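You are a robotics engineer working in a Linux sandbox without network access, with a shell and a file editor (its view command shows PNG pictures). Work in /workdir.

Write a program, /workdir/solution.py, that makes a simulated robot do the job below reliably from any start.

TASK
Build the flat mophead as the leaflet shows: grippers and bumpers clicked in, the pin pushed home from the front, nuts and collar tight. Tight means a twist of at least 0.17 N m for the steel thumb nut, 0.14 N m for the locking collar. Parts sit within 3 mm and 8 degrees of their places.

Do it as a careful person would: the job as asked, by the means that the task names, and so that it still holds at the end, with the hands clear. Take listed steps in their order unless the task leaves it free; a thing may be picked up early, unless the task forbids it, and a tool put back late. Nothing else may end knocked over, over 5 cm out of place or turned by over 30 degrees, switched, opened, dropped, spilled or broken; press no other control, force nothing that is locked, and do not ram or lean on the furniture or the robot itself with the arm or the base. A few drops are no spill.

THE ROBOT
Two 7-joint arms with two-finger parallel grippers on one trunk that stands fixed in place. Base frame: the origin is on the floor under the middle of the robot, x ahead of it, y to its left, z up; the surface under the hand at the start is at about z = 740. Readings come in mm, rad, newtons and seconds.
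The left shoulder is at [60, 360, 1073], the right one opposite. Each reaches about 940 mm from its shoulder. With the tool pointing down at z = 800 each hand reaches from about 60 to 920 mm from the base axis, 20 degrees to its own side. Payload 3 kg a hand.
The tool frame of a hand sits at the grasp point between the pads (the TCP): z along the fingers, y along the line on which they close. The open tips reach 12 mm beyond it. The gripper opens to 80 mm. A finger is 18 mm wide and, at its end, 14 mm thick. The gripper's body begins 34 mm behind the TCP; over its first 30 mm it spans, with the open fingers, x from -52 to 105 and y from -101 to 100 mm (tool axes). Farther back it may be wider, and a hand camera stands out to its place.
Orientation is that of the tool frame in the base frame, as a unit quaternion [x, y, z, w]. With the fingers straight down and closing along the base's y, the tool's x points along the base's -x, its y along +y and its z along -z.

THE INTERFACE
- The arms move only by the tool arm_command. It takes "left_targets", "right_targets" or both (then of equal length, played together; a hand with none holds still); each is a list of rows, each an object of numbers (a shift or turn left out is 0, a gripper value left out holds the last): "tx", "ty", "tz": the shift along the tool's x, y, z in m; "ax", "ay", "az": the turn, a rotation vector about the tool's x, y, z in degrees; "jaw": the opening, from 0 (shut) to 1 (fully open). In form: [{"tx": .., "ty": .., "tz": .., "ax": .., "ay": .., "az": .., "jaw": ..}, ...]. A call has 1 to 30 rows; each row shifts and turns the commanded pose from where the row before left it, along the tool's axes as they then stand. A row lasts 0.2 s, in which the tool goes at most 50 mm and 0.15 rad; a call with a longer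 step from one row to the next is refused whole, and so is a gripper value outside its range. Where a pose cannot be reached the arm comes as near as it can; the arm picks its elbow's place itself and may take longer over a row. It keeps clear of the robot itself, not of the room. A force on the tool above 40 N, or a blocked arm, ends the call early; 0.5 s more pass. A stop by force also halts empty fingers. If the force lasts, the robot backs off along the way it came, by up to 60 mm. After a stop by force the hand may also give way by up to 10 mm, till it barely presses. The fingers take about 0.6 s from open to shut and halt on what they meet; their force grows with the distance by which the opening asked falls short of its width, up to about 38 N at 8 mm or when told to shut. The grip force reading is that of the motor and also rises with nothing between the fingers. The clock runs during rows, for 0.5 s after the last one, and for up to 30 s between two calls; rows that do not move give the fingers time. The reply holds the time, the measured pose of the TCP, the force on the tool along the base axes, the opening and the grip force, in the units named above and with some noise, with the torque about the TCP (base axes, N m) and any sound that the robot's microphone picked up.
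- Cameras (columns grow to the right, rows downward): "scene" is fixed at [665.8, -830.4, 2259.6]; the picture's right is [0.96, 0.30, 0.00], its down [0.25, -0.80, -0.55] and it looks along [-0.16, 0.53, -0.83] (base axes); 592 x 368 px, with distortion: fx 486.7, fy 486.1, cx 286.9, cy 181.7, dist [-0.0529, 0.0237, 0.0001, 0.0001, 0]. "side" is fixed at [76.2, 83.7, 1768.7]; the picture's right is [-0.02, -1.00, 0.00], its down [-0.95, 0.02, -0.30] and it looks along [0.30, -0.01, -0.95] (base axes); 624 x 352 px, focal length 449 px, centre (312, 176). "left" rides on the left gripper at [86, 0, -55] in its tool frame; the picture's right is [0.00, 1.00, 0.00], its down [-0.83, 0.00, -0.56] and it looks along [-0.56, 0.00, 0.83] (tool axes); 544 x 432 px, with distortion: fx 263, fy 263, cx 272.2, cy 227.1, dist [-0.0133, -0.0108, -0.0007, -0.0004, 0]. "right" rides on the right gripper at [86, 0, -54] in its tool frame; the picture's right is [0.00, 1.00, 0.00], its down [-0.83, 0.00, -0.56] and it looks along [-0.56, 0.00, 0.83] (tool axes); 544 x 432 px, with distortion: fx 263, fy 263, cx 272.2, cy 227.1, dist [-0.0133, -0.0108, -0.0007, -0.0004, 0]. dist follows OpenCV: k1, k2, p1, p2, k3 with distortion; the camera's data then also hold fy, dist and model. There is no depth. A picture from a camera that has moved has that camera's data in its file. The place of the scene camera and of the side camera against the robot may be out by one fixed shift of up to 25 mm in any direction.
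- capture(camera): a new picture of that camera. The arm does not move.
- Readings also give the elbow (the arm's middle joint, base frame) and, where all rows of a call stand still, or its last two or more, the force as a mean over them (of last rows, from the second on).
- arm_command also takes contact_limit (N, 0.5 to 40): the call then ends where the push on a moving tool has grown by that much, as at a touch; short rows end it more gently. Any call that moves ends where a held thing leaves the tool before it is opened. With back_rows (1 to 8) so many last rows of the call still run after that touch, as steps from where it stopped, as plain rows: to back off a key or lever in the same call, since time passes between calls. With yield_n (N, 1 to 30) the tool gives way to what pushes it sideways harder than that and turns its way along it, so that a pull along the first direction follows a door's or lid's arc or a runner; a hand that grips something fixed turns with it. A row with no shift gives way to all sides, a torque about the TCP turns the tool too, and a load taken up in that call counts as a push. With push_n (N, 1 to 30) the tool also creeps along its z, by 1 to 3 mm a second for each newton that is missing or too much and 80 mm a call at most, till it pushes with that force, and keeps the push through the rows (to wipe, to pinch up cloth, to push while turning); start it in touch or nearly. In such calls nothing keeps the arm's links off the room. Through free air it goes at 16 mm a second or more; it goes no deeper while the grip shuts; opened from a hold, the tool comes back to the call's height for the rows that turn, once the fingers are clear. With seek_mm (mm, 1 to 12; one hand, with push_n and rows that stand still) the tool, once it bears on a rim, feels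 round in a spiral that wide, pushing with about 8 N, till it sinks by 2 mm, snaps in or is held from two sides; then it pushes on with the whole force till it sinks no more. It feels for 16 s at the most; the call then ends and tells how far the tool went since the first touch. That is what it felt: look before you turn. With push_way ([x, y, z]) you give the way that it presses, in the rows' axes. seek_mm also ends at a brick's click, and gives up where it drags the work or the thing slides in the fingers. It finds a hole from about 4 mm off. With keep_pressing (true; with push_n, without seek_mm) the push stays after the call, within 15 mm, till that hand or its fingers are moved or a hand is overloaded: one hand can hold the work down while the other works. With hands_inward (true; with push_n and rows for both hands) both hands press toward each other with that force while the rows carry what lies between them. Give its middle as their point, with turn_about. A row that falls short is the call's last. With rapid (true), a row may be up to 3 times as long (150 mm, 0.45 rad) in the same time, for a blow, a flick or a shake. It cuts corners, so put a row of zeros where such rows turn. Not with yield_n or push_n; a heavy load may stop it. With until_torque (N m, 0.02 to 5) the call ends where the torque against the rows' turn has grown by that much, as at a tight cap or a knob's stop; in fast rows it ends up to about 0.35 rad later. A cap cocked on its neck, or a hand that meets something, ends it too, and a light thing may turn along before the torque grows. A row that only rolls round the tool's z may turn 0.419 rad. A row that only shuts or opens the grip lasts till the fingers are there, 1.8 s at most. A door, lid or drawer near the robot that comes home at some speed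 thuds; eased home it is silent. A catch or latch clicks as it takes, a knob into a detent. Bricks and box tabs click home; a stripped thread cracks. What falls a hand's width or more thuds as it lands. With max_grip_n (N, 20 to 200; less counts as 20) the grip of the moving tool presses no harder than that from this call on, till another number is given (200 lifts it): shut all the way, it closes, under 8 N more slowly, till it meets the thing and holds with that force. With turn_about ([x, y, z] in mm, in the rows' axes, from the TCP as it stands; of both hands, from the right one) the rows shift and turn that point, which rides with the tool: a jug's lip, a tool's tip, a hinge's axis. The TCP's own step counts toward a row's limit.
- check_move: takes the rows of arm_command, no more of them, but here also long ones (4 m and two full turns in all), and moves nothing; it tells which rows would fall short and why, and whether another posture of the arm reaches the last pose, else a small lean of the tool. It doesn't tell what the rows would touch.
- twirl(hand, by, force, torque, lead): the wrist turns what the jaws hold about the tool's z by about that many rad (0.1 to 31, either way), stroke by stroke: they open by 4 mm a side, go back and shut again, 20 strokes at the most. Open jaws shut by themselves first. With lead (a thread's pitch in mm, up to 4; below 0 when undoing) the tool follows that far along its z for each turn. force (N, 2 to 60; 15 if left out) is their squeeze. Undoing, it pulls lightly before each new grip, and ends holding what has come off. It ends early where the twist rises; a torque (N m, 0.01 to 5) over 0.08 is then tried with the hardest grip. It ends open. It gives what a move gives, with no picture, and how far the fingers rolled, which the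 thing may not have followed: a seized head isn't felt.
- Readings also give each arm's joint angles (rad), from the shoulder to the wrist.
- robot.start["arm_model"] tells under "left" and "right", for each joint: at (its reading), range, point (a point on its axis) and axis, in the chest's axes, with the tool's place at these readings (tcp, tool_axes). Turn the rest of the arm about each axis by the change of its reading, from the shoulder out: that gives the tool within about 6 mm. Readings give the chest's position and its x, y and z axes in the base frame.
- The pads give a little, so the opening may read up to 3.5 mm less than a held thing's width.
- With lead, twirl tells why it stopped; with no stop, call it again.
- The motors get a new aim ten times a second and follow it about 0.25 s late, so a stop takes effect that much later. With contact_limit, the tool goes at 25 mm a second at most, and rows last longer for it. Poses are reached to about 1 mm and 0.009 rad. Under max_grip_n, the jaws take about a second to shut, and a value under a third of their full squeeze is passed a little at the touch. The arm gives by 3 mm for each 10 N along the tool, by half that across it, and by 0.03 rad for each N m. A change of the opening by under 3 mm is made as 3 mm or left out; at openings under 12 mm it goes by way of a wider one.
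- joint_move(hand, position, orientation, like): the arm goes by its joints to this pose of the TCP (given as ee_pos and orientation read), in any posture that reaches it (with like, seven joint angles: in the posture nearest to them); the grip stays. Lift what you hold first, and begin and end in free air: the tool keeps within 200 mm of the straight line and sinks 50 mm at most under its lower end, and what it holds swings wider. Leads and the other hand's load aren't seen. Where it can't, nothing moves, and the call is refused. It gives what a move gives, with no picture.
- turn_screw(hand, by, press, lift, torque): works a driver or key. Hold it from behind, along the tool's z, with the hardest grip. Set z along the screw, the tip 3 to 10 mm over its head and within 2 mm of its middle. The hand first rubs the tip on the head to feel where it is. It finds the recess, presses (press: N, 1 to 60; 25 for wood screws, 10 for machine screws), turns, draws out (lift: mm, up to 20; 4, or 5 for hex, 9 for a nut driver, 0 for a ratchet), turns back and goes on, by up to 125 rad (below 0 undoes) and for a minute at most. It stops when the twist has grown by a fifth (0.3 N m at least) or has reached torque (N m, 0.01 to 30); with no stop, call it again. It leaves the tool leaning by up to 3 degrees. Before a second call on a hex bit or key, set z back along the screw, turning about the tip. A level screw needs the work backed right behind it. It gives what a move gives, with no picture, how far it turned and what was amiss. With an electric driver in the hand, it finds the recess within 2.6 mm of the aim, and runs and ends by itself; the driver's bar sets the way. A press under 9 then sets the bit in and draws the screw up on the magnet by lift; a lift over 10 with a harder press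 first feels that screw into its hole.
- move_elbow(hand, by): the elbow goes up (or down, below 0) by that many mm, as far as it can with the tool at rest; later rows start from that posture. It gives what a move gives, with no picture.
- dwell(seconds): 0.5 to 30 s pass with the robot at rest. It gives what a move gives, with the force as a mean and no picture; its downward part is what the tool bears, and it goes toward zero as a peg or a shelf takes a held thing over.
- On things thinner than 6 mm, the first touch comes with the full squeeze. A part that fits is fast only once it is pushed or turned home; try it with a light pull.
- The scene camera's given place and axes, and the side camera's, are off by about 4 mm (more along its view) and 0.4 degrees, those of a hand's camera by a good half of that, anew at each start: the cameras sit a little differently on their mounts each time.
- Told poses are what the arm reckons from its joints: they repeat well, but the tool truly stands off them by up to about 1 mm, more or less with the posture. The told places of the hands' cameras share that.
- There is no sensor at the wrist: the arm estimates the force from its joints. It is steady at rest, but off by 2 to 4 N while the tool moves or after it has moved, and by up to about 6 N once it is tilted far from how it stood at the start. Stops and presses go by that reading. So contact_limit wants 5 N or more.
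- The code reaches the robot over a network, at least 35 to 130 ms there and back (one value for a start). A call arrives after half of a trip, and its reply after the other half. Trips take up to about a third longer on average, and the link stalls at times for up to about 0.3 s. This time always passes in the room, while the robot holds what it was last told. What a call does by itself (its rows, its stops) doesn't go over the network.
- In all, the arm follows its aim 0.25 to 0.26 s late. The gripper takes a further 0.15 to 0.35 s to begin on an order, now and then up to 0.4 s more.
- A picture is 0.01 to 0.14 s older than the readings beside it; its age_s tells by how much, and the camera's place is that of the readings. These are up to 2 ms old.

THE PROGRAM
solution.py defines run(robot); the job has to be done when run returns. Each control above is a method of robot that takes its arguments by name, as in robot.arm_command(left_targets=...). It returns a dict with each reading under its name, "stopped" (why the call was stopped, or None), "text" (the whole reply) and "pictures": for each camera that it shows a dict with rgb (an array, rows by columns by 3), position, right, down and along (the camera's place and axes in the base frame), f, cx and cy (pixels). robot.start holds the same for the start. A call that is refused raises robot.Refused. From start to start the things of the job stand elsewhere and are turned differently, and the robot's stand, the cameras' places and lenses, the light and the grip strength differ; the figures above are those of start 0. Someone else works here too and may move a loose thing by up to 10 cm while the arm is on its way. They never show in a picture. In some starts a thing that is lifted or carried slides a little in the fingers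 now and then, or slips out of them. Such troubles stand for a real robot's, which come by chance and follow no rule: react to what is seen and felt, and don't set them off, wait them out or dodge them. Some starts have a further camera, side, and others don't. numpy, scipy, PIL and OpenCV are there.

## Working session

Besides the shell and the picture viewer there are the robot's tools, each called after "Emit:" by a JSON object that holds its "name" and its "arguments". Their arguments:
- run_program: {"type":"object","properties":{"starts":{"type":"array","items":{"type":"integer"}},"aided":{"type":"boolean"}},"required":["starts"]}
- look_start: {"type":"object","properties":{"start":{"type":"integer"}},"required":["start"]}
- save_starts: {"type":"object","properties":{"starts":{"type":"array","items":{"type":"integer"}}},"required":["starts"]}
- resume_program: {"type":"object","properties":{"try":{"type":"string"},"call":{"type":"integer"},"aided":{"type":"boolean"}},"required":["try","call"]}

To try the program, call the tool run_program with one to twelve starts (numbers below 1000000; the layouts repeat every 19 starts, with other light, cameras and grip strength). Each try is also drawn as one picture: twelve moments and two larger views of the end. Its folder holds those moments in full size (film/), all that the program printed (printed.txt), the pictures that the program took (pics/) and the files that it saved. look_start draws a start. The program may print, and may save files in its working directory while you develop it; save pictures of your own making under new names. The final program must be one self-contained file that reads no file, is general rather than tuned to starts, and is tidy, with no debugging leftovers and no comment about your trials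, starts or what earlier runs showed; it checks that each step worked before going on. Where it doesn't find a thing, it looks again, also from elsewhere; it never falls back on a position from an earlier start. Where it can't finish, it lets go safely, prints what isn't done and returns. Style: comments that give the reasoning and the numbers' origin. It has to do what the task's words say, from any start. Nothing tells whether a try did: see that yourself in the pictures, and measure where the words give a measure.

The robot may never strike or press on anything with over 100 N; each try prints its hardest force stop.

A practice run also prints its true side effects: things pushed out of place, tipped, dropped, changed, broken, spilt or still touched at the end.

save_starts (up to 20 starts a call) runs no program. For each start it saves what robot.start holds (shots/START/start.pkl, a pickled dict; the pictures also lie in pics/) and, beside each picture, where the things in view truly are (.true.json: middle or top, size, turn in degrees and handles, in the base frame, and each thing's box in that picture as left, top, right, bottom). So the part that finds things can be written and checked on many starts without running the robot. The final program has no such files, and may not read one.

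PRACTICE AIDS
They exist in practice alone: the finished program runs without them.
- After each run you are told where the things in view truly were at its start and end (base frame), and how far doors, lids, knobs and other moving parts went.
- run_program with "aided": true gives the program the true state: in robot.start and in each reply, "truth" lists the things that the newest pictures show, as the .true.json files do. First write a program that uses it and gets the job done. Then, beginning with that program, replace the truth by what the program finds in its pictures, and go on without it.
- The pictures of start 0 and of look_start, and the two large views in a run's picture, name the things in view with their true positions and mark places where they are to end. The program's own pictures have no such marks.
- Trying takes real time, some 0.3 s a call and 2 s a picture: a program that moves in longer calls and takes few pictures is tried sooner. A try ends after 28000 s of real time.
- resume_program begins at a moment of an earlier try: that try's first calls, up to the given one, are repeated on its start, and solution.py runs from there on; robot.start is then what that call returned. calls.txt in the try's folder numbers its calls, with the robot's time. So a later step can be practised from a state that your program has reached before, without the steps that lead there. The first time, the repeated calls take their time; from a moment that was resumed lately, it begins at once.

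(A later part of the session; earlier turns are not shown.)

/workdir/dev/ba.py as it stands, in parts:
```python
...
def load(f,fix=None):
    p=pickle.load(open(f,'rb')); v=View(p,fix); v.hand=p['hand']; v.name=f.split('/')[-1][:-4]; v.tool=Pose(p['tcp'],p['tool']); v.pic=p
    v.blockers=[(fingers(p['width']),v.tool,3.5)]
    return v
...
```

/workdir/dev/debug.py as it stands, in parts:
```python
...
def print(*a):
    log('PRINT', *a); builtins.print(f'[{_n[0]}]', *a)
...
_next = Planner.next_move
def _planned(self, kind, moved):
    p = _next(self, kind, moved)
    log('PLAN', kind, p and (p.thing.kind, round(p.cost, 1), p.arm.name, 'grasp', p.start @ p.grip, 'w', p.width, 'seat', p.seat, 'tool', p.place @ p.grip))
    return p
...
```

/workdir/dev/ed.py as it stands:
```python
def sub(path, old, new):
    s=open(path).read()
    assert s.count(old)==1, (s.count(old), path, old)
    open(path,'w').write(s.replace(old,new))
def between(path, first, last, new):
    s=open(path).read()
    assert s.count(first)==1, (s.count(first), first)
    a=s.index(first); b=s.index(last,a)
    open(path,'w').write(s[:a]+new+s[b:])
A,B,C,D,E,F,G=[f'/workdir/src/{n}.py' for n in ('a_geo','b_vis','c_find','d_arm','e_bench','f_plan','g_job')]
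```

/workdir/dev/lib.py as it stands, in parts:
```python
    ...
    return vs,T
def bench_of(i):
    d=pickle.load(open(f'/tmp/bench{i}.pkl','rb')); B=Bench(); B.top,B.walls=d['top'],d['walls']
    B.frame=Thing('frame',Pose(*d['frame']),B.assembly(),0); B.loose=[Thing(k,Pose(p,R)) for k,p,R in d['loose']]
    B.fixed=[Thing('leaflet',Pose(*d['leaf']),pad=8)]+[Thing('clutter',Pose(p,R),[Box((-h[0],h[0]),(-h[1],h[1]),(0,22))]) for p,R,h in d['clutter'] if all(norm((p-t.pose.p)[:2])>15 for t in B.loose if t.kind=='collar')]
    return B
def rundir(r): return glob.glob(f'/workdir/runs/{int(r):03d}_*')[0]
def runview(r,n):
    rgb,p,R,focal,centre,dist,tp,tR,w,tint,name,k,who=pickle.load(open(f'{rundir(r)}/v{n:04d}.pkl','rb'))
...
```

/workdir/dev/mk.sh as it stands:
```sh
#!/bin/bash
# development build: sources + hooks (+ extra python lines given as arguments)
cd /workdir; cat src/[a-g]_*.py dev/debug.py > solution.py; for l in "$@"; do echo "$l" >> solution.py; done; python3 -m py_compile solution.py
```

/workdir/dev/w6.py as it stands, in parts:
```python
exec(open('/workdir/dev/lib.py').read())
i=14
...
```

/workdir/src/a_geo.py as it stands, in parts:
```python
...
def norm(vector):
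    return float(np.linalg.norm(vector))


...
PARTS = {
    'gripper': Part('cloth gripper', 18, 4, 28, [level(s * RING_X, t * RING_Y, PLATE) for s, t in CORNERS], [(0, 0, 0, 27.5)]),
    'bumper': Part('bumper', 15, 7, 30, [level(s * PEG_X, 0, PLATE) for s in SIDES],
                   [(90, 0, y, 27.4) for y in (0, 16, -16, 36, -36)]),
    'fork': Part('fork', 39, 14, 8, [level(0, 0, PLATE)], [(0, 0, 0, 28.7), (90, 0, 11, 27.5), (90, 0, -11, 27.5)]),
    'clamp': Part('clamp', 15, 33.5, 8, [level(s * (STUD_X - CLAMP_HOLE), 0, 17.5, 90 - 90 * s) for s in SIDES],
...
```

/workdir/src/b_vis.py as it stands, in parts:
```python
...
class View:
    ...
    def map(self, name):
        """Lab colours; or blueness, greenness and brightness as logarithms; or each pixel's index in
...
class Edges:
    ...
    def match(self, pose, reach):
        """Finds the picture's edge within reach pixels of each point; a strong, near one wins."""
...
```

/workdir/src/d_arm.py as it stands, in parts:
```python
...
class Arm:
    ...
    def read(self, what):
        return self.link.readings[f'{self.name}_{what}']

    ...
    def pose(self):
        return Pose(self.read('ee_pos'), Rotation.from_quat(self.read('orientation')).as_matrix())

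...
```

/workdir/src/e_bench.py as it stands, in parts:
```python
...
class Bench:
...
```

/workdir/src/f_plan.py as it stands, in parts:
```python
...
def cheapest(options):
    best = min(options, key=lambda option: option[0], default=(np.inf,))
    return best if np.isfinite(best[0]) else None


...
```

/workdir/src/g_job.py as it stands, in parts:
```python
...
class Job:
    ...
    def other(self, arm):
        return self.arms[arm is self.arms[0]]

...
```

View /workdir/pics/m1.png

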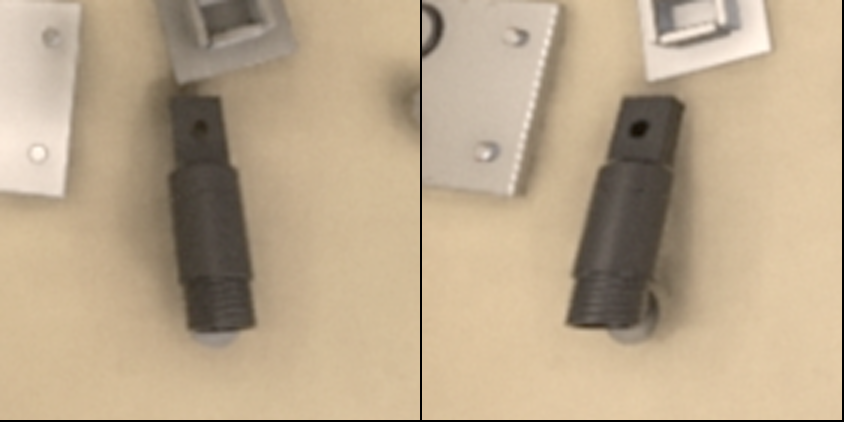

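```bash
cd /workdir && python3 - <<'EOF'
exec(open('/workdir/dev/ed.py').read())
between(F,"        if not things:\n            # Another part","        plan = cheapest(filter(None, map(self.mounting, things)))",'''        # A part that lies on its side may rest on the one that is wanted, or hide it.
        tipped = [other for other in self.bench.loose if other.tipped
                  and (not things or any(np.linalg.norm(other.cloud - thing.pose.p, axis=1).min() < 35 for thing in things))]
        plan = next(filter(None, map(self.righting, sorted(tipped, key=lambda other: other.kind != kind))), None)
        if plan or not things:
            return plan
''')
EOF
python3 dev/w2.py "[14]"; dev/mk.sh
```

```text
14 14 grL5 grL5 grL7 grL7 buR16/o16 buL18/o16 foL1 clR1 RELAY:clL5/w->762,292 clL3 RELAY:soL11/t-25->788,218 nuR5 nuR7 soL1 piL2 coR15/t12
```

Emit:
{"name": "run_program", "arguments": {"starts": [38,39,52,45], "aided": true}}

```text
start 38: the program ran to its end; ended at 1042 s after 482 calls; force stops 0; side effects: none; picture: runs/032_start38/film.png
truly, at the start (base frame, mm): bare mop frame middle [452.0, 61.0, 766.0], turned -91.0 degrees; saddle clamp middle [314.0, 389.0, 748.0], turned 39.0 degrees; saddle clamp middle [305.0, 249.0, 748.0], turned 17.0 degrees; swivel fork middle [318.0, 138.0, 762.0], turned -41.0 degrees; pole socket middle [361.0, -133.0, 788.0], turned 131.0 degrees; pivot pin middle [331.0, -73.0, 747.0], turned 109.0 degrees; cloth gripper middle [394.0, 444.0, 747.0], turned 74.0 degrees; cloth gripper middle [376.0, 315.0, 747.0], turned 101.0 degrees; cloth gripper middle [312.0, 329.0, 747.0], turned -178.0 degrees; cloth gripper middle [458.0, 347.0, 747.0], turned 117.0 degrees; end bumper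 middle [553.0, 333.0, 748.0], turned 123.0 degrees; steel thumb nut middle [402.0, -190.0, 747.0], turned 62.0 degrees; end bumper middle [586.0, -251.0, 748.0], turned -95.0 degrees; steel thumb nut middle [468.0, -308.0, 747.0], turned -82.0 degrees; locking collar middle [545.0, -37.0, 751.0], turned 72.0 degrees; pin rest middle [342.0, 60.0, 747.0], turned -90.0 degrees
truly, at the end (base frame, mm): bare mop frame middle [447.0, 59.0, 766.0], turned -91.0 degrees; saddle clamp middle [448.0, 111.0, 766.0], turned 89.0 degrees; saddle clamp middle [446.0, 8.0, 766.0], turned -91.0 degrees; swivel fork middle [447.0, 59.0, 772.0], turned -91.0 degrees; pole socket middle [447.0, 59.0, 816.0], turned 89.0 degrees; pivot pin middle [440.0, 59.0, 784.0], turned -91.0 degrees; cloth gripper middle [425.0, 184.0, 758.0], turned 58.0 degrees; cloth gripper middle [421.0, -64.0, 758.0], turned 29.0 degrees; cloth gripper middle [469.0, -65.0, 758.0], turned 92.0 degrees; cloth gripper middle [473.0, 183.0, 758.0], turned 116.0 degrees; end bumper middle [450.0, 235.0, 758.0], turned 89.0 degrees; steel thumb nut middle [448.0, 123.0, 781.0], turned -32.0 degrees; end bumper middle [444.0, -117.0, 758.0], turned 89.0 degrees; steel thumb nut middle [446.0, -5.0, 781.0], turned -56.0 degrees; locking collar middle [447.0, 59.0, 857.0], turned 27.0 degrees; socket stand middle [470.0, -230.0, 751.0], turned -90.0 degrees
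[176] slide fork [0.09 0.69 0.22] [ 0.03 -0.2   0.24]
[402] slide pin [-0.73 -1.04  0.66] [ 0.68 -0.09 -0.54]
[482] The mophead is built.
[482] cpu 46 pics 104

start 39: the program ran to its end; ended at 1229 s after 552 calls; force stops 0; side effects: none; picture: runs/032_start39/film.png
truly, at the start (base frame, mm): bare mop frame middle [564.0, -13.0, 766.0], turned -80.0 degrees; saddle clamp middle [403.0, 117.0, 748.0], turned -91.0 degrees; saddle clamp middle [683.0, -328.0, 748.0], turned -177.0 degrees; swivel fork middle [685.0, 156.0, 762.0], turned -111.0 degrees; pole socket middle [686.0, -14.0, 788.0], turned 33.0 degrees; pivot pin middle [412.0, 16.0, 751.0], turned -63.0 degrees; cloth gripper middle [495.0, 369.0, 747.0], turned 111.0 degrees; cloth gripper middle [485.0, 285.0, 747.0], turned 95.0 degrees; cloth gripper middle [424.0, 294.0, 747.0], turned 120.0 degrees; cloth gripper middle [590.0, 229.0, 747.0], turned 71.0 degrees; end bumper middle [666.0, 285.0, 748.0], turned 172.0 degrees; steel thumb nut middle [462.0, -249.0, 747.0], turned 126.0 degrees; end bumper middle [753.0, -246.0, 748.0], turned -2.0 degrees; steel thumb nut middle [394.0, -254.0, 747.0], turned -25.0 degrees; locking collar middle [680.0, -82.0, 751.0], turned 96.0 degrees; socket stand middle [570.0, -280.0, 751.0], turned -90.0 degrees
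truly, at the end (base frame, mm): bare mop frame middle [563.0, -13.0, 766.0], turned -79.0 degrees; saddle clamp middle [572.0, -64.0, 766.0], turned -80.0 degrees; saddle clamp middle [553.0, 38.0, 766.0], turned 100.0 degrees; swivel fork middle [563.0, -13.0, 772.0], turned -79.0 degrees; pole socket middle [563.0, -12.0, 816.0], turned 101.0 degrees; pivot pin middle [556.0, -14.0, 784.0], turned -80.0 degrees; cloth gripper middle [516.0, 105.0, 758.0], turned 121.0 degrees; cloth gripper middle [609.0, -130.0, 758.0], turned 30.0 degrees; cloth gripper middle [562.0, -139.0, 758.0], turned 55.0 degrees; cloth gripper middle [564.0, 113.0, 758.0], turned 95.0 degrees; end bumper middle [531.0, 160.0, 758.0], turned -79.0 degrees; steel thumb nut middle [574.0, -76.0, 781.0], turned 119.0 degrees; end bumper middle [595.0, -186.0, 758.0], turned -79.0 degrees; steel thumb nut middle [551.0, 50.0, 781.0], turned 0.0 degrees; locking collar middle [563.0, -12.0, 857.0], turned 0.0 degrees; socket stand middle [570.0, -280.0, 751.0], turned -90.0 degrees
[416] Trouble: the pin is not where it was.
[469] slide pin [ 1.33 -0.33 -1.06] [ 0.75 -1.34 -0.65]
[552] The mophead is built.
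[552] cpu 47 pics 113

start 52: the program ran to its end; ended at 1302 s after 628 calls; force stops 0; side effects: none; picture: runs/032_start52/film.png
truly, at the start (base frame, mm): bare mop frame middle [653.0, 64.0, 766.0], turned -95.0 degrees; saddle clamp middle [788.0, 124.0, 748.0], turned 84.0 degrees; saddle clamp middle [802.0, -324.0, 748.0], turned -104.0 degrees; swivel fork middle [793.0, 206.0, 762.0], turned -145.0 degrees; pole socket middle [588.0, -181.0, 761.0], turned 93.0 degrees; pivot pin middle [543.0, -46.0, 751.0], turned -89.0 degrees; cloth gripper middle [548.0, 393.0, 747.0], turned 105.0 degrees; cloth gripper middle [542.0, 260.0, 747.0], turned 105.0 degrees; cloth gripper middle [701.0, 422.0, 747.0], turned 99.0 degrees; cloth gripper middle [621.0, 304.0, 747.0], turned 75.0 degrees; end bumper middle [807.0, 331.0, 748.0], turned -82.0 degrees; steel thumb nut middle [543.0, -184.0, 747.0], turned 113.0 degrees; end bumper middle [838.0, -216.0, 748.0], turned -90.0 degrees; steel thumb nut middle [630.0, -289.0, 747.0], turned 60.0 degrees; locking collar middle [801.0, -15.0, 751.0], turned -169.0 degrees; socket stand middle [673.0, -195.0, 751.0], turned -75.0 degrees
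truly, at the end (base frame, mm): bare mop frame middle [656.0, 73.0, 766.0], turned -97.0 degrees; saddle clamp middle [662.0, 124.0, 766.0], turned 83.0 degrees; saddle clamp middle [650.0, 22.0, 766.0], turned -97.0 degrees; swivel fork middle [656.0, 73.0, 772.0], turned 83.0 degrees; pole socket middle [656.0, 73.0, 816.0], turned 83.0 degrees; pivot pin middle [649.0, 74.0, 784.0], turned -97.0 degrees; cloth gripper middle [664.0, -53.0, 758.0], turned 95.0 degrees; cloth gripper middle [695.0, 193.0, 758.0], turned 114.0 degrees; cloth gripper middle [617.0, -47.0, 758.0], turned 93.0 degrees; cloth gripper middle [647.0, 199.0, 758.0], turned 71.0 degrees; end bumper middle [677.0, 248.0, 758.0], turned -97.0 degrees; steel thumb nut middle [664.0, 136.0, 781.0], turned 164.0 degrees; end bumper middle [634.0, -102.0, 758.0], turned 83.0 degrees; steel thumb nut middle [648.0, 9.0, 781.0], turned 65.0 degrees; locking collar middle [656.0, 73.0, 857.0], turned -127.0 degrees; socket stand middle [675.0, -196.0, 751.0], turned -77.0 degrees
[55] Trouble: the left hand was held up: stopped in row 2 (left hand): the held thing left the tool; the commanded pose is now the measured one.
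[284] slide clamp [ 0.32 -0.1   2.06] [ 0.04 -3.35  0.05]
[286] slide clamp [ 0.54 -0.02 -0.81] [-0.04 -2.32 -0.07]
[425] Trouble: the part was not found, or no hand can get at it.
[462] slide socket [ 0.93 -0.08 -1.16] [-0.08 -1.89 -0.  ]
[628] The mophead is built.
[628] cpu 82 pics 139

start 45: the program ran to its end; ended at 1122 s after 534 calls; force stops 0; side effects: none; picture: runs/032_start45/film.png
truly, at the start (base frame, mm): bare mop frame middle [645.0, 38.0, 766.0], turned -88.0 degrees; saddle clamp middle [740.0, 368.0, 748.0], turned -129.0 degrees; saddle clamp middle [785.0, -38.0, 748.0], turned 58.0 degrees; swivel fork middle [751.0, 112.0, 762.0], turned -93.0 degrees; pole socket middle [524.0, -431.0, 788.0], turned -64.0 degrees; pivot pin middle [533.0, -103.0, 747.0], turned -117.0 degrees; cloth gripper middle [548.0, 338.0, 747.0], turned 65.0 degrees; cloth gripper middle [496.0, 179.0, 747.0], turned 54.0 degrees; cloth gripper middle [505.0, 249.0, 747.0], turned 8.0 degrees; cloth gripper middle [675.0, 315.0, 747.0], turned 107.0 degrees; end bumper middle [765.0, 205.0, 748.0], turned -109.0 degrees; steel thumb nut middle [579.0, -200.0, 747.0], turned -43.0 degrees; end bumper middle [827.0, -245.0, 748.0], turned 31.0 degrees; steel thumb nut middle [645.0, -215.0, 747.0], turned 129.0 degrees; locking collar middle [736.0, -190.0, 751.0], turned -78.0 degrees; pin rest middle [542.0, 10.0, 747.0], turned -90.0 degrees
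truly, at the end (base frame, mm): bare mop frame middle [651.0, 37.0, 766.0], turned -87.0 degrees; saddle clamp middle [654.0, -15.0, 766.0], turned -87.0 degrees; saddle clamp middle [648.0, 88.0, 766.0], turned 94.0 degrees; swivel fork middle [651.0, 37.0, 772.0], turned -87.0 degrees; pole socket middle [651.0, 37.0, 816.0], turned -87.0 degrees; pivot pin middle [644.0, 37.0, 784.0], turned -86.0 degrees; cloth gripper middle [619.0, 159.0, 758.0], turned 68.0 degrees; cloth gripper middle [634.0, -88.0, 758.0], turned 86.0 degrees; cloth gripper middle [667.0, 162.0, 758.0], turned 28.0 degrees; cloth gripper middle [682.0, -86.0, 758.0], turned 108.0 degrees; end bumper middle [640.0, 212.0, 758.0], turned -87.0 degrees; steel thumb nut middle [654.0, -27.0, 781.0], turned -26.0 degrees; end bumper middle [661.0, -139.0, 758.0], turned -86.0 degrees; steel thumb nut middle [647.0, 101.0, 781.0], turned 120.0 degrees; locking collar middle [651.0, 37.0, 857.0], turned -76.0 degrees; socket stand middle [670.0, -280.0, 751.0], turned -90.0 degrees
[128] slide bumper [ 0.07  0.22 -0.31] [-0.26 -1.08 -0.48]
[130] slide bumper [-0.07 -0.1   0.38] [-0.03  0.98  0.19]
[209] Trouble: the clamp is not where it was.
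[534] The mophead is built.
[534] cpu 56 pics 118
```

```bash
cd /workdir && mkdir -p keep && cp -r src keep/src_032 && cat > dev/lg.py <<'EOF'
import sys,re,glob
def rundir(r):
    a,_,b=str(r).partition('/'); return glob.glob(f'/workdir/runs/{int(a):03d}_start{b or "*"}')[0]
d=rundir(sys.argv[1]); a,b=int(sys.argv[2]),int(sys.argv[3]); pat=sys.argv[4] if len(sys.argv)>4 else ''
for l in open(d+'/log.txt'):
    m=re.match(r'\[(\d+) t\d+\] (.*)',l)
    if not m: print(l.rstrip()[:200]); continue
    if a<=int(m[1])<=b and re.search(pat,l):
        s=re.sub(r'np.float64','',m[2]).strip()
        s=re.sub(r'stopped in row (\d+) \(\w+ hand\): ',r'STOP\1 ',s).replace('the force on the tool changed by as much as was asked','touch').replace('the torque grew by the amount asked','torque')
        s=re.sub(r'; the commanded pose.*','',s); s=re.sub(r'(\w+)<[\w<]+',r'\1',s); s=re.sub(r' +',' ',s)
        s=re.sub(r'(\d\.\d\d\d)\d+',r'\1',s); s=re.sub(r'the \w+ tool went since the first touch','went',s).replace('stopped: the twist at the wrist rose to the torque asked for','TIGHT').replace('fingers rolled','rolled')
        s=s.replace('; yaw','').replace(', lean','').replace(',','').replace("'",'').replace('contact_limit','cl').replace('until_torque','ut').replace('max_grip_n','mg').replace('share ','').replace('-0. ','0 ').replace('0. ','0 ')
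        s=re.sub(r' g[\d.]+','',s); s=re.sub(r' Mz-?[\d.]+','',s)
        print(m[1],s[:int(sys.argv[5]) if len(sys.argv)>5 else 170])
EOF
python3 - <<'EOF'
s=open('/workdir/dev/lib.py').read()
s=s.replace("def rundir(r): return glob.glob(f'/workdir/runs/{int(r):03d}_*')[0]","def rundir(r):\n    a,_,b=str(r).partition('/'); return glob.glob(f'/workdir/runs/{int(a):03d}_start{b or \"*\"}')[0]")
open('/workdir/dev/lib.py','w').write(s)
EOF
python3 dev/lg.py 32/38 240 482 "torque" 140 | awk 'NR%4==1 || /TIGHT/ || /0.523/'; python3 dev/lg.py 32/52 44 85 "" 200 | grep -v "survey"
```

```text
256 screw R 0 {by: (2.792) torque: 0.17} (445.5 -4.1 790.9 -0.3 0.1) F[ 1.8 -1.4 2.2] w37.9 rolled: 2.793 | strokes: 2
264 screw R 0 {by: (2.792) torque: 0.17} (447.3 -5.5 792.2 -0.0 0.1) F[-0.4 -1. 1. ] w38.4 rolled: 2.793 | strokes: 2
272 screw R 0 {by: (2.792) torque: 0.17} (449.1 -5.8 790.9 -0.0 0.0) F[-0.1 -0.1 -0.4] w38.2 rolled: 2.793 | strokes: 2
280 screw R 0 {by: (2.792) torque: 0.17} (448.1 -5.8 791.9 0.1 0.4) F[-0.8 -2. 1.4] w37.8 rolled: 2.793 | strokes: 2
282 screw R 0 {by: (2.792) torque: 0.17} (447.3 -5.4 791.2 110.0 0.4) F[0.6 0.5 1.3] w37.9 rolled: 1.536 | strokes: 3 | TIGHT
284 screw R 0 {by: (0.523) torque: 0.272} (446.5 -5.0 790.8 130.2 0.1) F[ 0.3 -1.4 0.9] w38.2 rolled: 0.524 | strokes: 1
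319 screw L 0 {by: (2.792) torque: 0.17} (448.2 123.5 791.1 -160.1 0.1) F[-1.5 0.5 0.7] w38.4 rolled: 2.793 | strokes: 2
327 screw L 0 {by: (2.792) torque: 0.17} (446.1 123.6 791.9 -159.8 0.3) F[-2.3 -0.9 -0.2] w38.2 rolled: 2.793 | strokes: 2
335 screw L 0 {by: (2.792) torque: 0.17} (445.5 124.5 791.1 -160.3 0.3) F[-1.5 -0.2 -0.4] w37.8 rolled: 2.793 | strokes: 2
343 screw L 0 {by: (2.792) torque: 0.17} (447.9 124.3 790.0 -46.0 0.2) F[-0.5 0.4 1.2] w37.9 rolled: 1.536 | strokes: 3 | TIGHT
345 screw L 0 {by: (0.523) torque: 0.272} (449.1 122.9 791.3 -29.9 0.1) F[-1.4 -1. 0.9] w38.2 rolled: 0.524 | strokes: 1
454 screw L 0 {by: (2.792) torque: 0.14} (446.8 61.1 864.3 -160.3 0.2) F[-1. 0.1 0.7] w60.3 rolled: 2.793 | strokes: 2
462 screw L 0 {by: (2.792) torque: 0.14} (446.7 58.8 864.4 -65.6 0.4) F[-1.8 -0.7 0 ] w60.6 rolled: 2.094 | strokes: 3 | TIGHT
464 screw L 0 {by: (0.523) torque: 0.224} (448.0 59.0 866.8 -8.3 0.3) F[-0.8 0.4 0.4] w60.4 rolled: 0.035 | strokes: 2 | TIGHT
44 FIT refit_frame frame (654.3 63.8 739.3 -95.2 0.1) 0.97 n 316 d [ 0.22 0.96 -0.68 -0.06 -0.01 -0.14]
44 FIT inspect gripper (688.9 185.8 749.6 -50.2 0.1) 1.00 n 36 d [-0.9 0.1 -0.38 -0.01 -0.08 0 ]
44 STEP (gripper 2)
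44 PLAN gripper (gripper (5.2) left grasp (545.4 394.5 758.0 -45.0 0.0) w 27.5 seat (-124.0 -24.0 10.0 -0.0 0.0) tool (641.6 189.4 768.0 -50.2 0.0))
45 travel L J (545.0 394.9 873.2 -45.2 0.3) F[ 0.1 -1. -0.5] w37.8
46 travel L 1 (546.3 394.2 873.0 -45.1 0.3) F[-0.1 -1.2 -0.1] w37.8
47 take L 1 (546.2 394.3 873.0 -45.1 0.3) F[-0.1 -1. 0 ] w37.8
48 FIT refit gripper (547.4 393.6 739.7 -45.0 0.0) 1.00 n 41 d [ 2.03 0.7 -0.26 0 0 0 ]
49 take L 3 (547.2 393.8 802.8 -44.7 0.3) F[ 0.4 0.2 -1. ] w37.8
50 FIT refit gripper (547.2 393.4 739.2 -45.0 0.0) 1.00 n 58 d [ 0.01 -0.19 -0.8 0 0 0 ]
51 take L 2 (546.9 392.8 788.0 -45.0 0.2) F[ 0.8 -0.7 1. ] w37.8
52 take L 8 {cl: 8} (547.6 393.8 757.5 -45.0 0.3) F[ 1. -0.6 0.7] w37.8
53 grip L 1 (547.5 393.9 757.4 -45.0 0.3) F[ 0.9 -0.7 0.6] w27.8
54 FIT grip gripper (547.4 393.9 739.8 -45.0 0.0) 0.97 n 31 d [-0.18 0.47 -0.19 0 0 0 ]
54 FIT sight_load held (548.5 393.0 756.0 -45.1 2.4) 0.99 n 38 d [-1.23 -0.05 1.27 -0.05 -2.38 0 ]
55 take L 2 (547.4 393.6 808.1 -45.0 0.3) F[ 0.7 -1.4 -1.6] w0.0 STOP2 the held thing left the tool
55 PRINT Trouble: the left hand was held up: STOP2 the held thing left the tool
56 stand_clear L 1 (547.4 393.6 808.0 -45.0 0.3) F[ 0.8 -1.4 -1.7] w6.1
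57 stand_clear L 2 (547.1 393.6 857.4 -45.0 0.3) F[ 0.2 -0.6 0.1] w6.1
58 park L 1 (547.2 393.5 857.4 -45.0 0.3) F[ 0 -0.5 0.4] w6.1
59 park L J (439.9 370.2 1034.9 -0.1 19.9) F[2.5 0.9 1.5] w6.1
78 SURVEY frame (652.9 66.3 740.0 -95.4 0.0) leaf (862.5 25.0 740.0 -88.5 0.0) ((452.5) (-445.0) (565.0)) {1: (590.0)} [(socket (632.9 -180.8 745.8 -91.0 72.4)) (fork (791.9 208.7 740.0 34.6 0.0)) (bumpe
78 fix [(array([-0.41 -0.9  -0.34]) array([-0.44 -0.15 4.91] dtype=float32)) (array([ 0.54 -2.42 2.04]) array([-0.38 -0.14 5.05] dtype=float32))]
78 PLAN gripper (gripper (5.2) left grasp (619.3 306.3 758.0 -45.0 0.0) w 27.5 seat (-124.0 -24.0 10.0 -0.0 0.0) tool (640.7 192.0 768.0 -50.4 0.0))
79 travel L J (618.9 306.1 873.5 -45.2 0.3) F[ 0.6 -0.1 0.7] w80.0
80 travel L 1 (619.2 306.4 872.4 -45.2 0.3) F[0.2 0 1.1] w80.0
81 take L 1 (619.2 306.5 872.4 -44.6 0.3) F[-0.1 -0.3 0.8] w40.0
82 FIT refit gripper (620.2 304.9 740.0 -45.0 0.0) 1.00 n 41 d [ 1.59 -0.31 0.03 0 0 0 ]
83 take L 3 (620.7 304.9 803.6 -45.4 0.3) F[ 0.5 -1. 0.5] w40.0
84 FIT refit gripper (620.4 304.6 739.2 -45.0 0.0) 1.00 n 58 d [ 0.33 -0.09 -0.81 0 0 0 ]
85 take L 2 (620.3 304.9 787.8 -45.0 0.3) F[ 0.9 -0.7 1.1] w40.0
```

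```bash
cd /workdir && python3 dev/lg.py 32/39 405 445 "" 200 | grep -v "survey\|park\|travel"; echo; python3 dev/lg.py 32/45 200 236 "" 260 | grep -v "survey\|park\|travel"; echo; python3 dev/lg.py 32/52 318 345 "" 200 | grep -v "survey\|park\|travel"; python3 dev/lg.py 32/52 330 470 "PLAN|SURVEY|PRINT|socket" 420 
```

```text
405 mount R 2 (561.4 -11.2 876.7 101.2 0.3) F[-0.3 0.1 -2.3] w31.6
406 FIT sight_load held (561.7 -11.9 876.7 101.2 0.9) 0.85 n 157 d [ 0.62 0.03 -0.14 0.09 -0.96 0.01]
406 FIT refit_frame frame (560.6 -13.1 740.0 -79.7 0.0) 0.50 n 14 d [-0.74 0 0.01 0 0 0.17]
406 FIT refit_part fork (562.5 -11.7 749.1 -79.5 0.2) 0.81 n 70 d [-1.75 2.07 -0.94 -0.15 0 0.39]
407 lower R 3 (562.4 -10.6 869.1 101.2 0.3) F[ 0.3 -1.7 -2. ] w31.6
408 lower R 23 {cl: 5} (562.4 -10.9 839.9 101.2 0.2) F[ 0 -1.2 0.1] w31.6 STOP23 touch
409 let_go R 1 (562.4 -10.9 839.9 101.2 0.2) F[-0.1 -1. -0.2] w41.6
410 mount R 3 (562.2 -11.2 889.5 101.2 0.2) F[-0.6 -1.3 0.6] w41.6
411 FIT refit_frame frame (562.0 -12.9 739.4 -79.5 0.2) 0.93 n 151 d [-0.68 1.41 -0.58 -0.05 0.17 0.32]
411 FIT inspect socket (563.0 -11.8 767.6 97.6 0.6) 0.85 n 96 d [ 0.92 -1.12 -0.93 0.48 0.36 -2.84]
411 STEP (pin 1)
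411 PLAN pin (pin (1.9) right grasp (396.6 4.4 754.8 -153.3 0.0) w 13.5 seat (0.0 -14.4 44.0 90.0 0.0) tool (422.7 -132.5 754.5 -0.0 2.2))
415 take R 1 (396.9 4.0 869.4 -153.4 0.1) F[ 0.2 -1. -0.1] w25.6
416 FIT refit pin (405.1 10.4 747.1 16.7 3.8) 0.42 n 75 d [ 2.41 1.6 -0.29 0 -0.03 -10 ]
416 PRINT Trouble: the pin is not where it was.
417 stand_clear R 1 (396.9 4.0 869.4 -153.4 0.1) F[ 0.3 -0.9 0 ] w31.6
418 stand_clear R 2 (396.0 4.1 919.5 -153.4 0.2) F[-0.3 0.8 -2. ] w31.6
440 SURVEY frame (562.6 -11.9 740.0 -79.3 0.0) leaf (740.0 102.5 740.0 -91.5 0.0) ((355.0) (-492.5) (522.5)) {1: (547.5)} [(collar (680.6 -81.4 740.0 0.0 0.0)) (pin (403.1 10.9 750.0 25.6 3.3))] clutter [
440 fix [(array([ 4.24 0.85 -2.48]) array([-0.42 -0.14 4.73] dtype=float32)) (array([-0.27 -0.05 0.73]) array([-0.41 -0.13 4.85] dtype=float32))]
440 PLAN pin (pin (2.2) right grasp (395.9 7.4 756.2 -154.4 0.0) w 13.5 seat (0.0 -14.4 44.0 90.0 0.0) tool (421.9 -82.5 754.4 0.1 9.3))
443 take R 1 (395.7 7.3 871.1 -154.3 0.2) F[-1.3 -1.4 -0.5] w26.0
444 FIT refit pin (405.2 13.0 749.8 27.8 2.2) 0.86 n 77 d [ 2.82 0.98 -0.37 0 1.1 2.14]
445 take R 3 (398.1 9.3 801.0 -152.5 1.2) F[ 0.8 -0.8 0.2] w26.0

200 lower L 14 {cl: 5} (645.6 37.5 788.8 -87.7 0.6) F[-2.4 1.7 4. ] w28.8
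201 let_go L 1 (645.6 37.6 788.8 -87.8 0.7) F[-0.6 0.7 0 ] w38.8
202 mount L 3 (645.5 38.0 836.0 -87.8 0.7) F[-1.6 0.3 0.8] w38.8
203 FIT refit_frame frame (645.1 38.1 739.7 -87.8 0.1) 0.88 n 380 d [-0.08 0.04 -0.32 0.01 0.05 0.02]
203 FIT inspect fork (645.6 37.4 749.5 -87.7 0.1) 0.78 n 160 d [ 0.67 0.51 -0.48 0.11 -0.07 0.04]
203 STEP (clamp 1)
203 PLAN clamp (clamp (1.9) left grasp (739.7 368.5 755.0 -128.8 0.0) w 28.5 seat (51.5 0.0 17.5 -0.0 0.0) tool (647.1 -13.4 772.5 -87.8 0.0))
206 take L 1 (740.2 368.0 869.4 -129.1 0.3) F[-1.9 0.1 0.2] w38.8
207 FIT refit clamp (740.5 368.4 739.2 -128.9 0.0) 0.95 n 100 d [-0.43 0.68 -0.78 0 0 -0.11]
207 FIT refit clamp (740.5 368.5 739.1 51.1 0.0) 0.77 n 100 d [ 0.5 -0.68 -0.87 0 0 -0.08]
208 take L 3 (739.8 368.2 800.6 -128.6 0.3) F[-0.9 0.9 -0.1] w38.8
209 FIT refit clamp (739.2 365.7 740.3 -131.2 0.0) 0.16 n 141 d [ 2.91 0.69 0.35 0 0 -2.3 ]
209 FIT refit clamp (741.2 363.6 740.2 49.8 0.0) 0.12 n 142 d [-3.28 -3.6 0.2 0 0 -1.24]
209 PRINT Trouble: the clamp is not where it was.
210 stand_clear L 1 (740.0 368.0 800.3 -128.6 0.3) F[-1.2 0.7 -0.2] w44.8
211 stand_clear L 2 (740.2 367.9 849.7 -128.6 0.3) F[ 0.2 0.7 -0.1] w44.8
233 SURVEY frame (645.1 37.9 740.0 -87.8 0.0) leaf (867.5 32.5 740.0 -91.5 0.0) ((452.5) (-495.0) (512.5)) {1: (537.5)} [(socket (525.1 -431.4 740.0 117.0 0.0)) (collar (736.8 -190.1 740.0 0.0 0.0)) (pin (527.2 -99.4 747.1 -25.4 7.2)) (clamp (711.2 317.8 740.0 -13
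233 fix [(array([-1.07 -0.93 -1.7 ]) array([-0.27 -0.07 4.93] dtype=float32)) (array([-0.06 -1.51 4.35]) array([-0.3  -0.09 5.01] dtype=float32))]
233 PLAN clamp (clamp (1.9) left grasp (711.2 317.8 755.0 -131.1 0.0) w 28.5 seat (51.5 0.0 17.5 -0.0 0.0) tool (647.1 -13.6 772.5 -87.8 0.0))
236 take L 1 (711.2 317.9 869.1 -130.7 0.2) F[-1. 1.1 1.2] w40.8

318 let_go R 1 (649.6 7.4 799.4 83.4 0.5) F[-0.1 0.5 -0.4] w33.9
319 mount R 3 (649.4 7.2 848.8 83.4 0.5) F[ 0.3 0 -0.3] w33.9
320 FIT refit_frame frame (657.4 70.6 739.3 -96.8 0.2) 0.84 n 367 d [-0.48 0.13 -0.72 -0.02 0.21 -0.02]
320 FIT inspect nut (649.6 6.2 780.1 83.2 0.3) 0.89 n 89 d [-0.91 0.17 -0.39 0.01 -0.34 0 ]
325 screw L 1 (650.3 7.0 841.3 0.1 0.2) F[ 0.1 0.2 -0.7] w33.6
326 FIT refit_frame frame (655.8 70.9 739.6 -95.9 0.1) 0.95 n 286 d [-0.07 -1.67 -0.36 0.08 0.13 0.87]
326 FIT refit_part nut (651.6 6.7 775.5 -95.9 0.0) 0.64 n 70 d [ 0.23 2.48 1.04 0 0 0 ]
326 FIT refit_part nut (649.8 6.7 778.5 -95.9 0.0) 0.92 n 89 d [ 0.43 0.66 1.04 0 0 0 ]
326 FIT refit_part nut (648.5 6.7 780.3 -95.9 0.0) 0.85 n 89 d [ 0.61 -0.56 -0.17 0 0 0 ]
327 screw L 1 (649.6 7.8 817.0 -0.3 0.5) F[ 0.2 -0.7 0.1] w33.6
328 screw L 7 {cl: 8} (648.9 6.2 791.0 0.2 0.4) F[ 0.5 -1.6 1. ] w33.6
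329 screw L 0 {by: (2.792) torque: 0.17} (649.7 6.7 791.1 -160.0 0.3) F[ 0.9 -1. 0.1] w37.8 rolled: 2.793 | strokes: 2
330 screw L 23 (649.8 7.2 791.2 0.2 0.3) F[ 1.6 -1.1 -0.1] w37.8
331 screw L 0 {by: (2.792) torque: 0.17} (648.5 6.9 791.2 -160.1 0.3) F[ 0.4 -0.8 0.1] w38.4 rolled: 2.793 | strokes: 2
332 screw L 23 (649.9 7.1 790.7 0.1 0.4) F[ 0.8 -0.8 0 ] w38.4
333 screw L 0 {by: (2.792) torque: 0.17} (648.5 6.7 790.5 -160.0 0.4) F[ 0.7 -0.7 0.5] w38.1 rolled: 2.793 | strokes: 2
334 screw L 23 (649.5 6.9 790.1 -0.1 0.5) F[ 0 -1.5 0 ] w38.1
335 screw L 0 {by: (2.792) torque: 0.17} (648.6 6.7 789.8 -160.0 0.1) F[ 0.9 -1.3 -0.1] w37.8 rolled: 2.793 | strokes: 2
336 screw L 23 (648.9 7.6 792.1 0.2 0.4) F[-0.3 -0.6 0.9] w37.8
337 screw L 0 {by: (2.792) torque: 0.17} (649.0 7.2 791.8 -160.2 0.2) F[ 0.8 -1.1 -0.7] w38.4 rolled: 2.793 | strokes: 2
338 screw L 23 (649.4 6.5 791.9 0.1 0.4) F[ 0.2 -0.3 0.1] w38.4
339 screw L 0 {by: (2.792) torque: 0.17} (648.1 6.3 791.3 -160.1 0.1) F[ 0.1 -0.7 0.4] w38.4 rolled: 2.793 | strokes: 2
340 screw L 23 (650.2 8.0 791.4 0.2 0.4) F[-0.2 -0.8 0.1] w38.4
341 screw L 0 {by: (2.792) torque: 0.17} (647.3 6.9 791.0 -160.2 0.1) F[ 1.4 -0.8 0 ] w37.8 rolled: 2.793 | strokes: 2
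342 screw L 23 (650.7 6.3 791.1 0.3 0.3) F[ 0.2 -1.1 0.9] w37.8
343 screw L 0 {by: (2.792) torque: 0.17} (648.1 5.9 790.6 -160.1 0.1) F[ 0.7 -1.3 0.3] w38.4 rolled: 2.793 | strokes: 2
344 screw L 23 (649.9 7.6 790.4 0.3 0.3) F[ 0.9 -0.5 -0.2] w38.4
345 screw L 0 {by: (2.792) torque: 0.17} (648.0 6.5 790.2 -159.9 0.2) F[-0.5 -1.5 -0.7] w38.4 rolled: 2.793 | strokes: 2
360 PLAN nut (nut (49.1) right grasp (540.8 -186.9 757.1 15.0 12.0) w 23.8 seat (-64.0 0.0 34.5 -0.0 0.0) tool (661.3 134.1 791.6 83.3 12.0))
425 STEP (socket 1)
425 PLAN socket None
425 PRINT Trouble: the part was not found or no hand can get at it.
447 SURVEY frame (654.5 74.3 740.0 -96.8 0.0) leaf (862.5 22.5 740.0 -88.5 0.0) ((452.5) (-445.0) (565.0)) {1: (590.0)} [(socket (629.1 -177.8 755.1 -3.4 90.0)) (collar (803.9 -14.9 740.0 -0.0 0.0)) (pin (536.0 -46.4 748.2 1.4 1.3))] clutter [array([ 674. -194.]) array([546. -56.]) array([556. -34.])]
447 PLAN socket (socket (18.8) right grasp (569.9 -174.2 756.5 176.5 42.0) w 31.7 seat None tool (586.7 -211.2 799.3 55.9 48.0))
451 FIT refit socket (629.9 -174.8 758.5 12.2 88.6) 0.86 n 135 d [-2.82 3.68 -0.64 1.34 -0.28 0.64]
451 FIT refit socket (630.0 -174.5 755.9 -5.7 89.7) 0.87 n 123 d [ -2.26 2.58 -0.69 -0.29 0.1 -26.41]
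451 FIT refit socket (629.8 -173.8 757.8 -2.0 88.7) 0.76 n 127 d [ 0.66 4.84 -0.41 1.08 -0.8 -12.17]
451 FIT refit socket (629.0 -181.2 756.6 -8.0 89.8) 0.50 n 120 d [ 1.28 -3.52 -0.08 -4.53 0.14 -0.93]
451 FIT refit socket (629.7 -174.6 755.7 -3.7 89.8) 0.78 n 128 d [ 2.4 2.31 -0.43 -0.14 -0.07 2.71]
451 FIT refit socket (629.9 -174.5 753.5 -2.6 88.8) 0.74 n 129 d [ 2.28 2.88 -0.63 0.91 0.84 -25.9 ]
453 FIT refit socket (629.8 -175.5 759.7 24.5 87.2) 0.75 n 195 d [ 0.82 1.13 0.11 1.43 -0.2 0.42]
453 FIT refit socket (630.1 -175.4 757.4 1.2 89.4) 0.84 n 191 d [ -0.12 -1.32 -0.19 -0.7 0.21 -27.42]
453 FIT refit socket (629.9 -174.3 758.1 -1.8 88.4) 0.69 n 185 d [ -0.59 0.19 0.12 0.74 0.11 -10.77]
453 FIT refit socket (629.9 -175.4 756.9 -4.2 89.4) 0.71 n 188 d [-1.72 -0.51 0.02 0.22 0.76 32.21]
453 FIT refit socket (629.7 -175.4 757.8 -4.9 88.5) 0.72 n 183 d [-0.94 -0.16 0.21 -0.15 -0.11 1.8 ]
453 FIT refit socket (630.0 -174.6 758.0 -27.1 88.7) 0.81 n 180 d [-0.04 0.55 -0.09 0.18 -0.48 22.27]
457 FIT grip socket (630.2 -174.0 757.4 121.9 87.5) 0.81 n 164 d [-1.37 0.22 0.02 1.93 0.44 -9.17]
462 PRINT slide socket [ 0.93 -0.08 -1.16] [-0.08 -1.89 0 ]
```

```bash
cd /workdir && python3 - <<'EOF'
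exec(open('/workdir/dev/ed.py').read())
sub('dev/debug.py',"    p = _next(self, kind, moved)\n","""    B = self.bench
    pickle.dump(dict(top=B.top, walls=B.walls, frame=(B.frame.pose.p, B.frame.pose.R), built=[(k, PARTS[k].seats.index(s)) for k, s in B.built],
                     loose=[(t.kind, t.pose.p, t.pose.R) for t in B.loose], leaf=(B.fixed[0].pose.p, B.fixed[0].pose.R),
                     clutter=[(t.pose.p, t.pose.R, t.shape[0].hi) for t in B.fixed[1:]]), open(f'bench{_n[0]:04d}.pkl', 'wb'))
    p = _next(self, kind, moved)
""")
sub('dev/lib.py',"    d=pickle.load(open(f'/tmp/bench{i}.pkl','rb')); B=Bench();","    d=pickle.load(open(f'/tmp/bench{i}.pkl' if n is None else f'{rundir(i)}/bench{n:04d}.pkl','rb')); B=Bench(); B.built=[(k,PARTS[k].seats[j]) for k,j in d.get('built',[])];")
sub('dev/lib.py',"def bench_of(i):","def bench_of(i,n=None):")
EOF
dev/mk.sh
```

```text
(no output)
```

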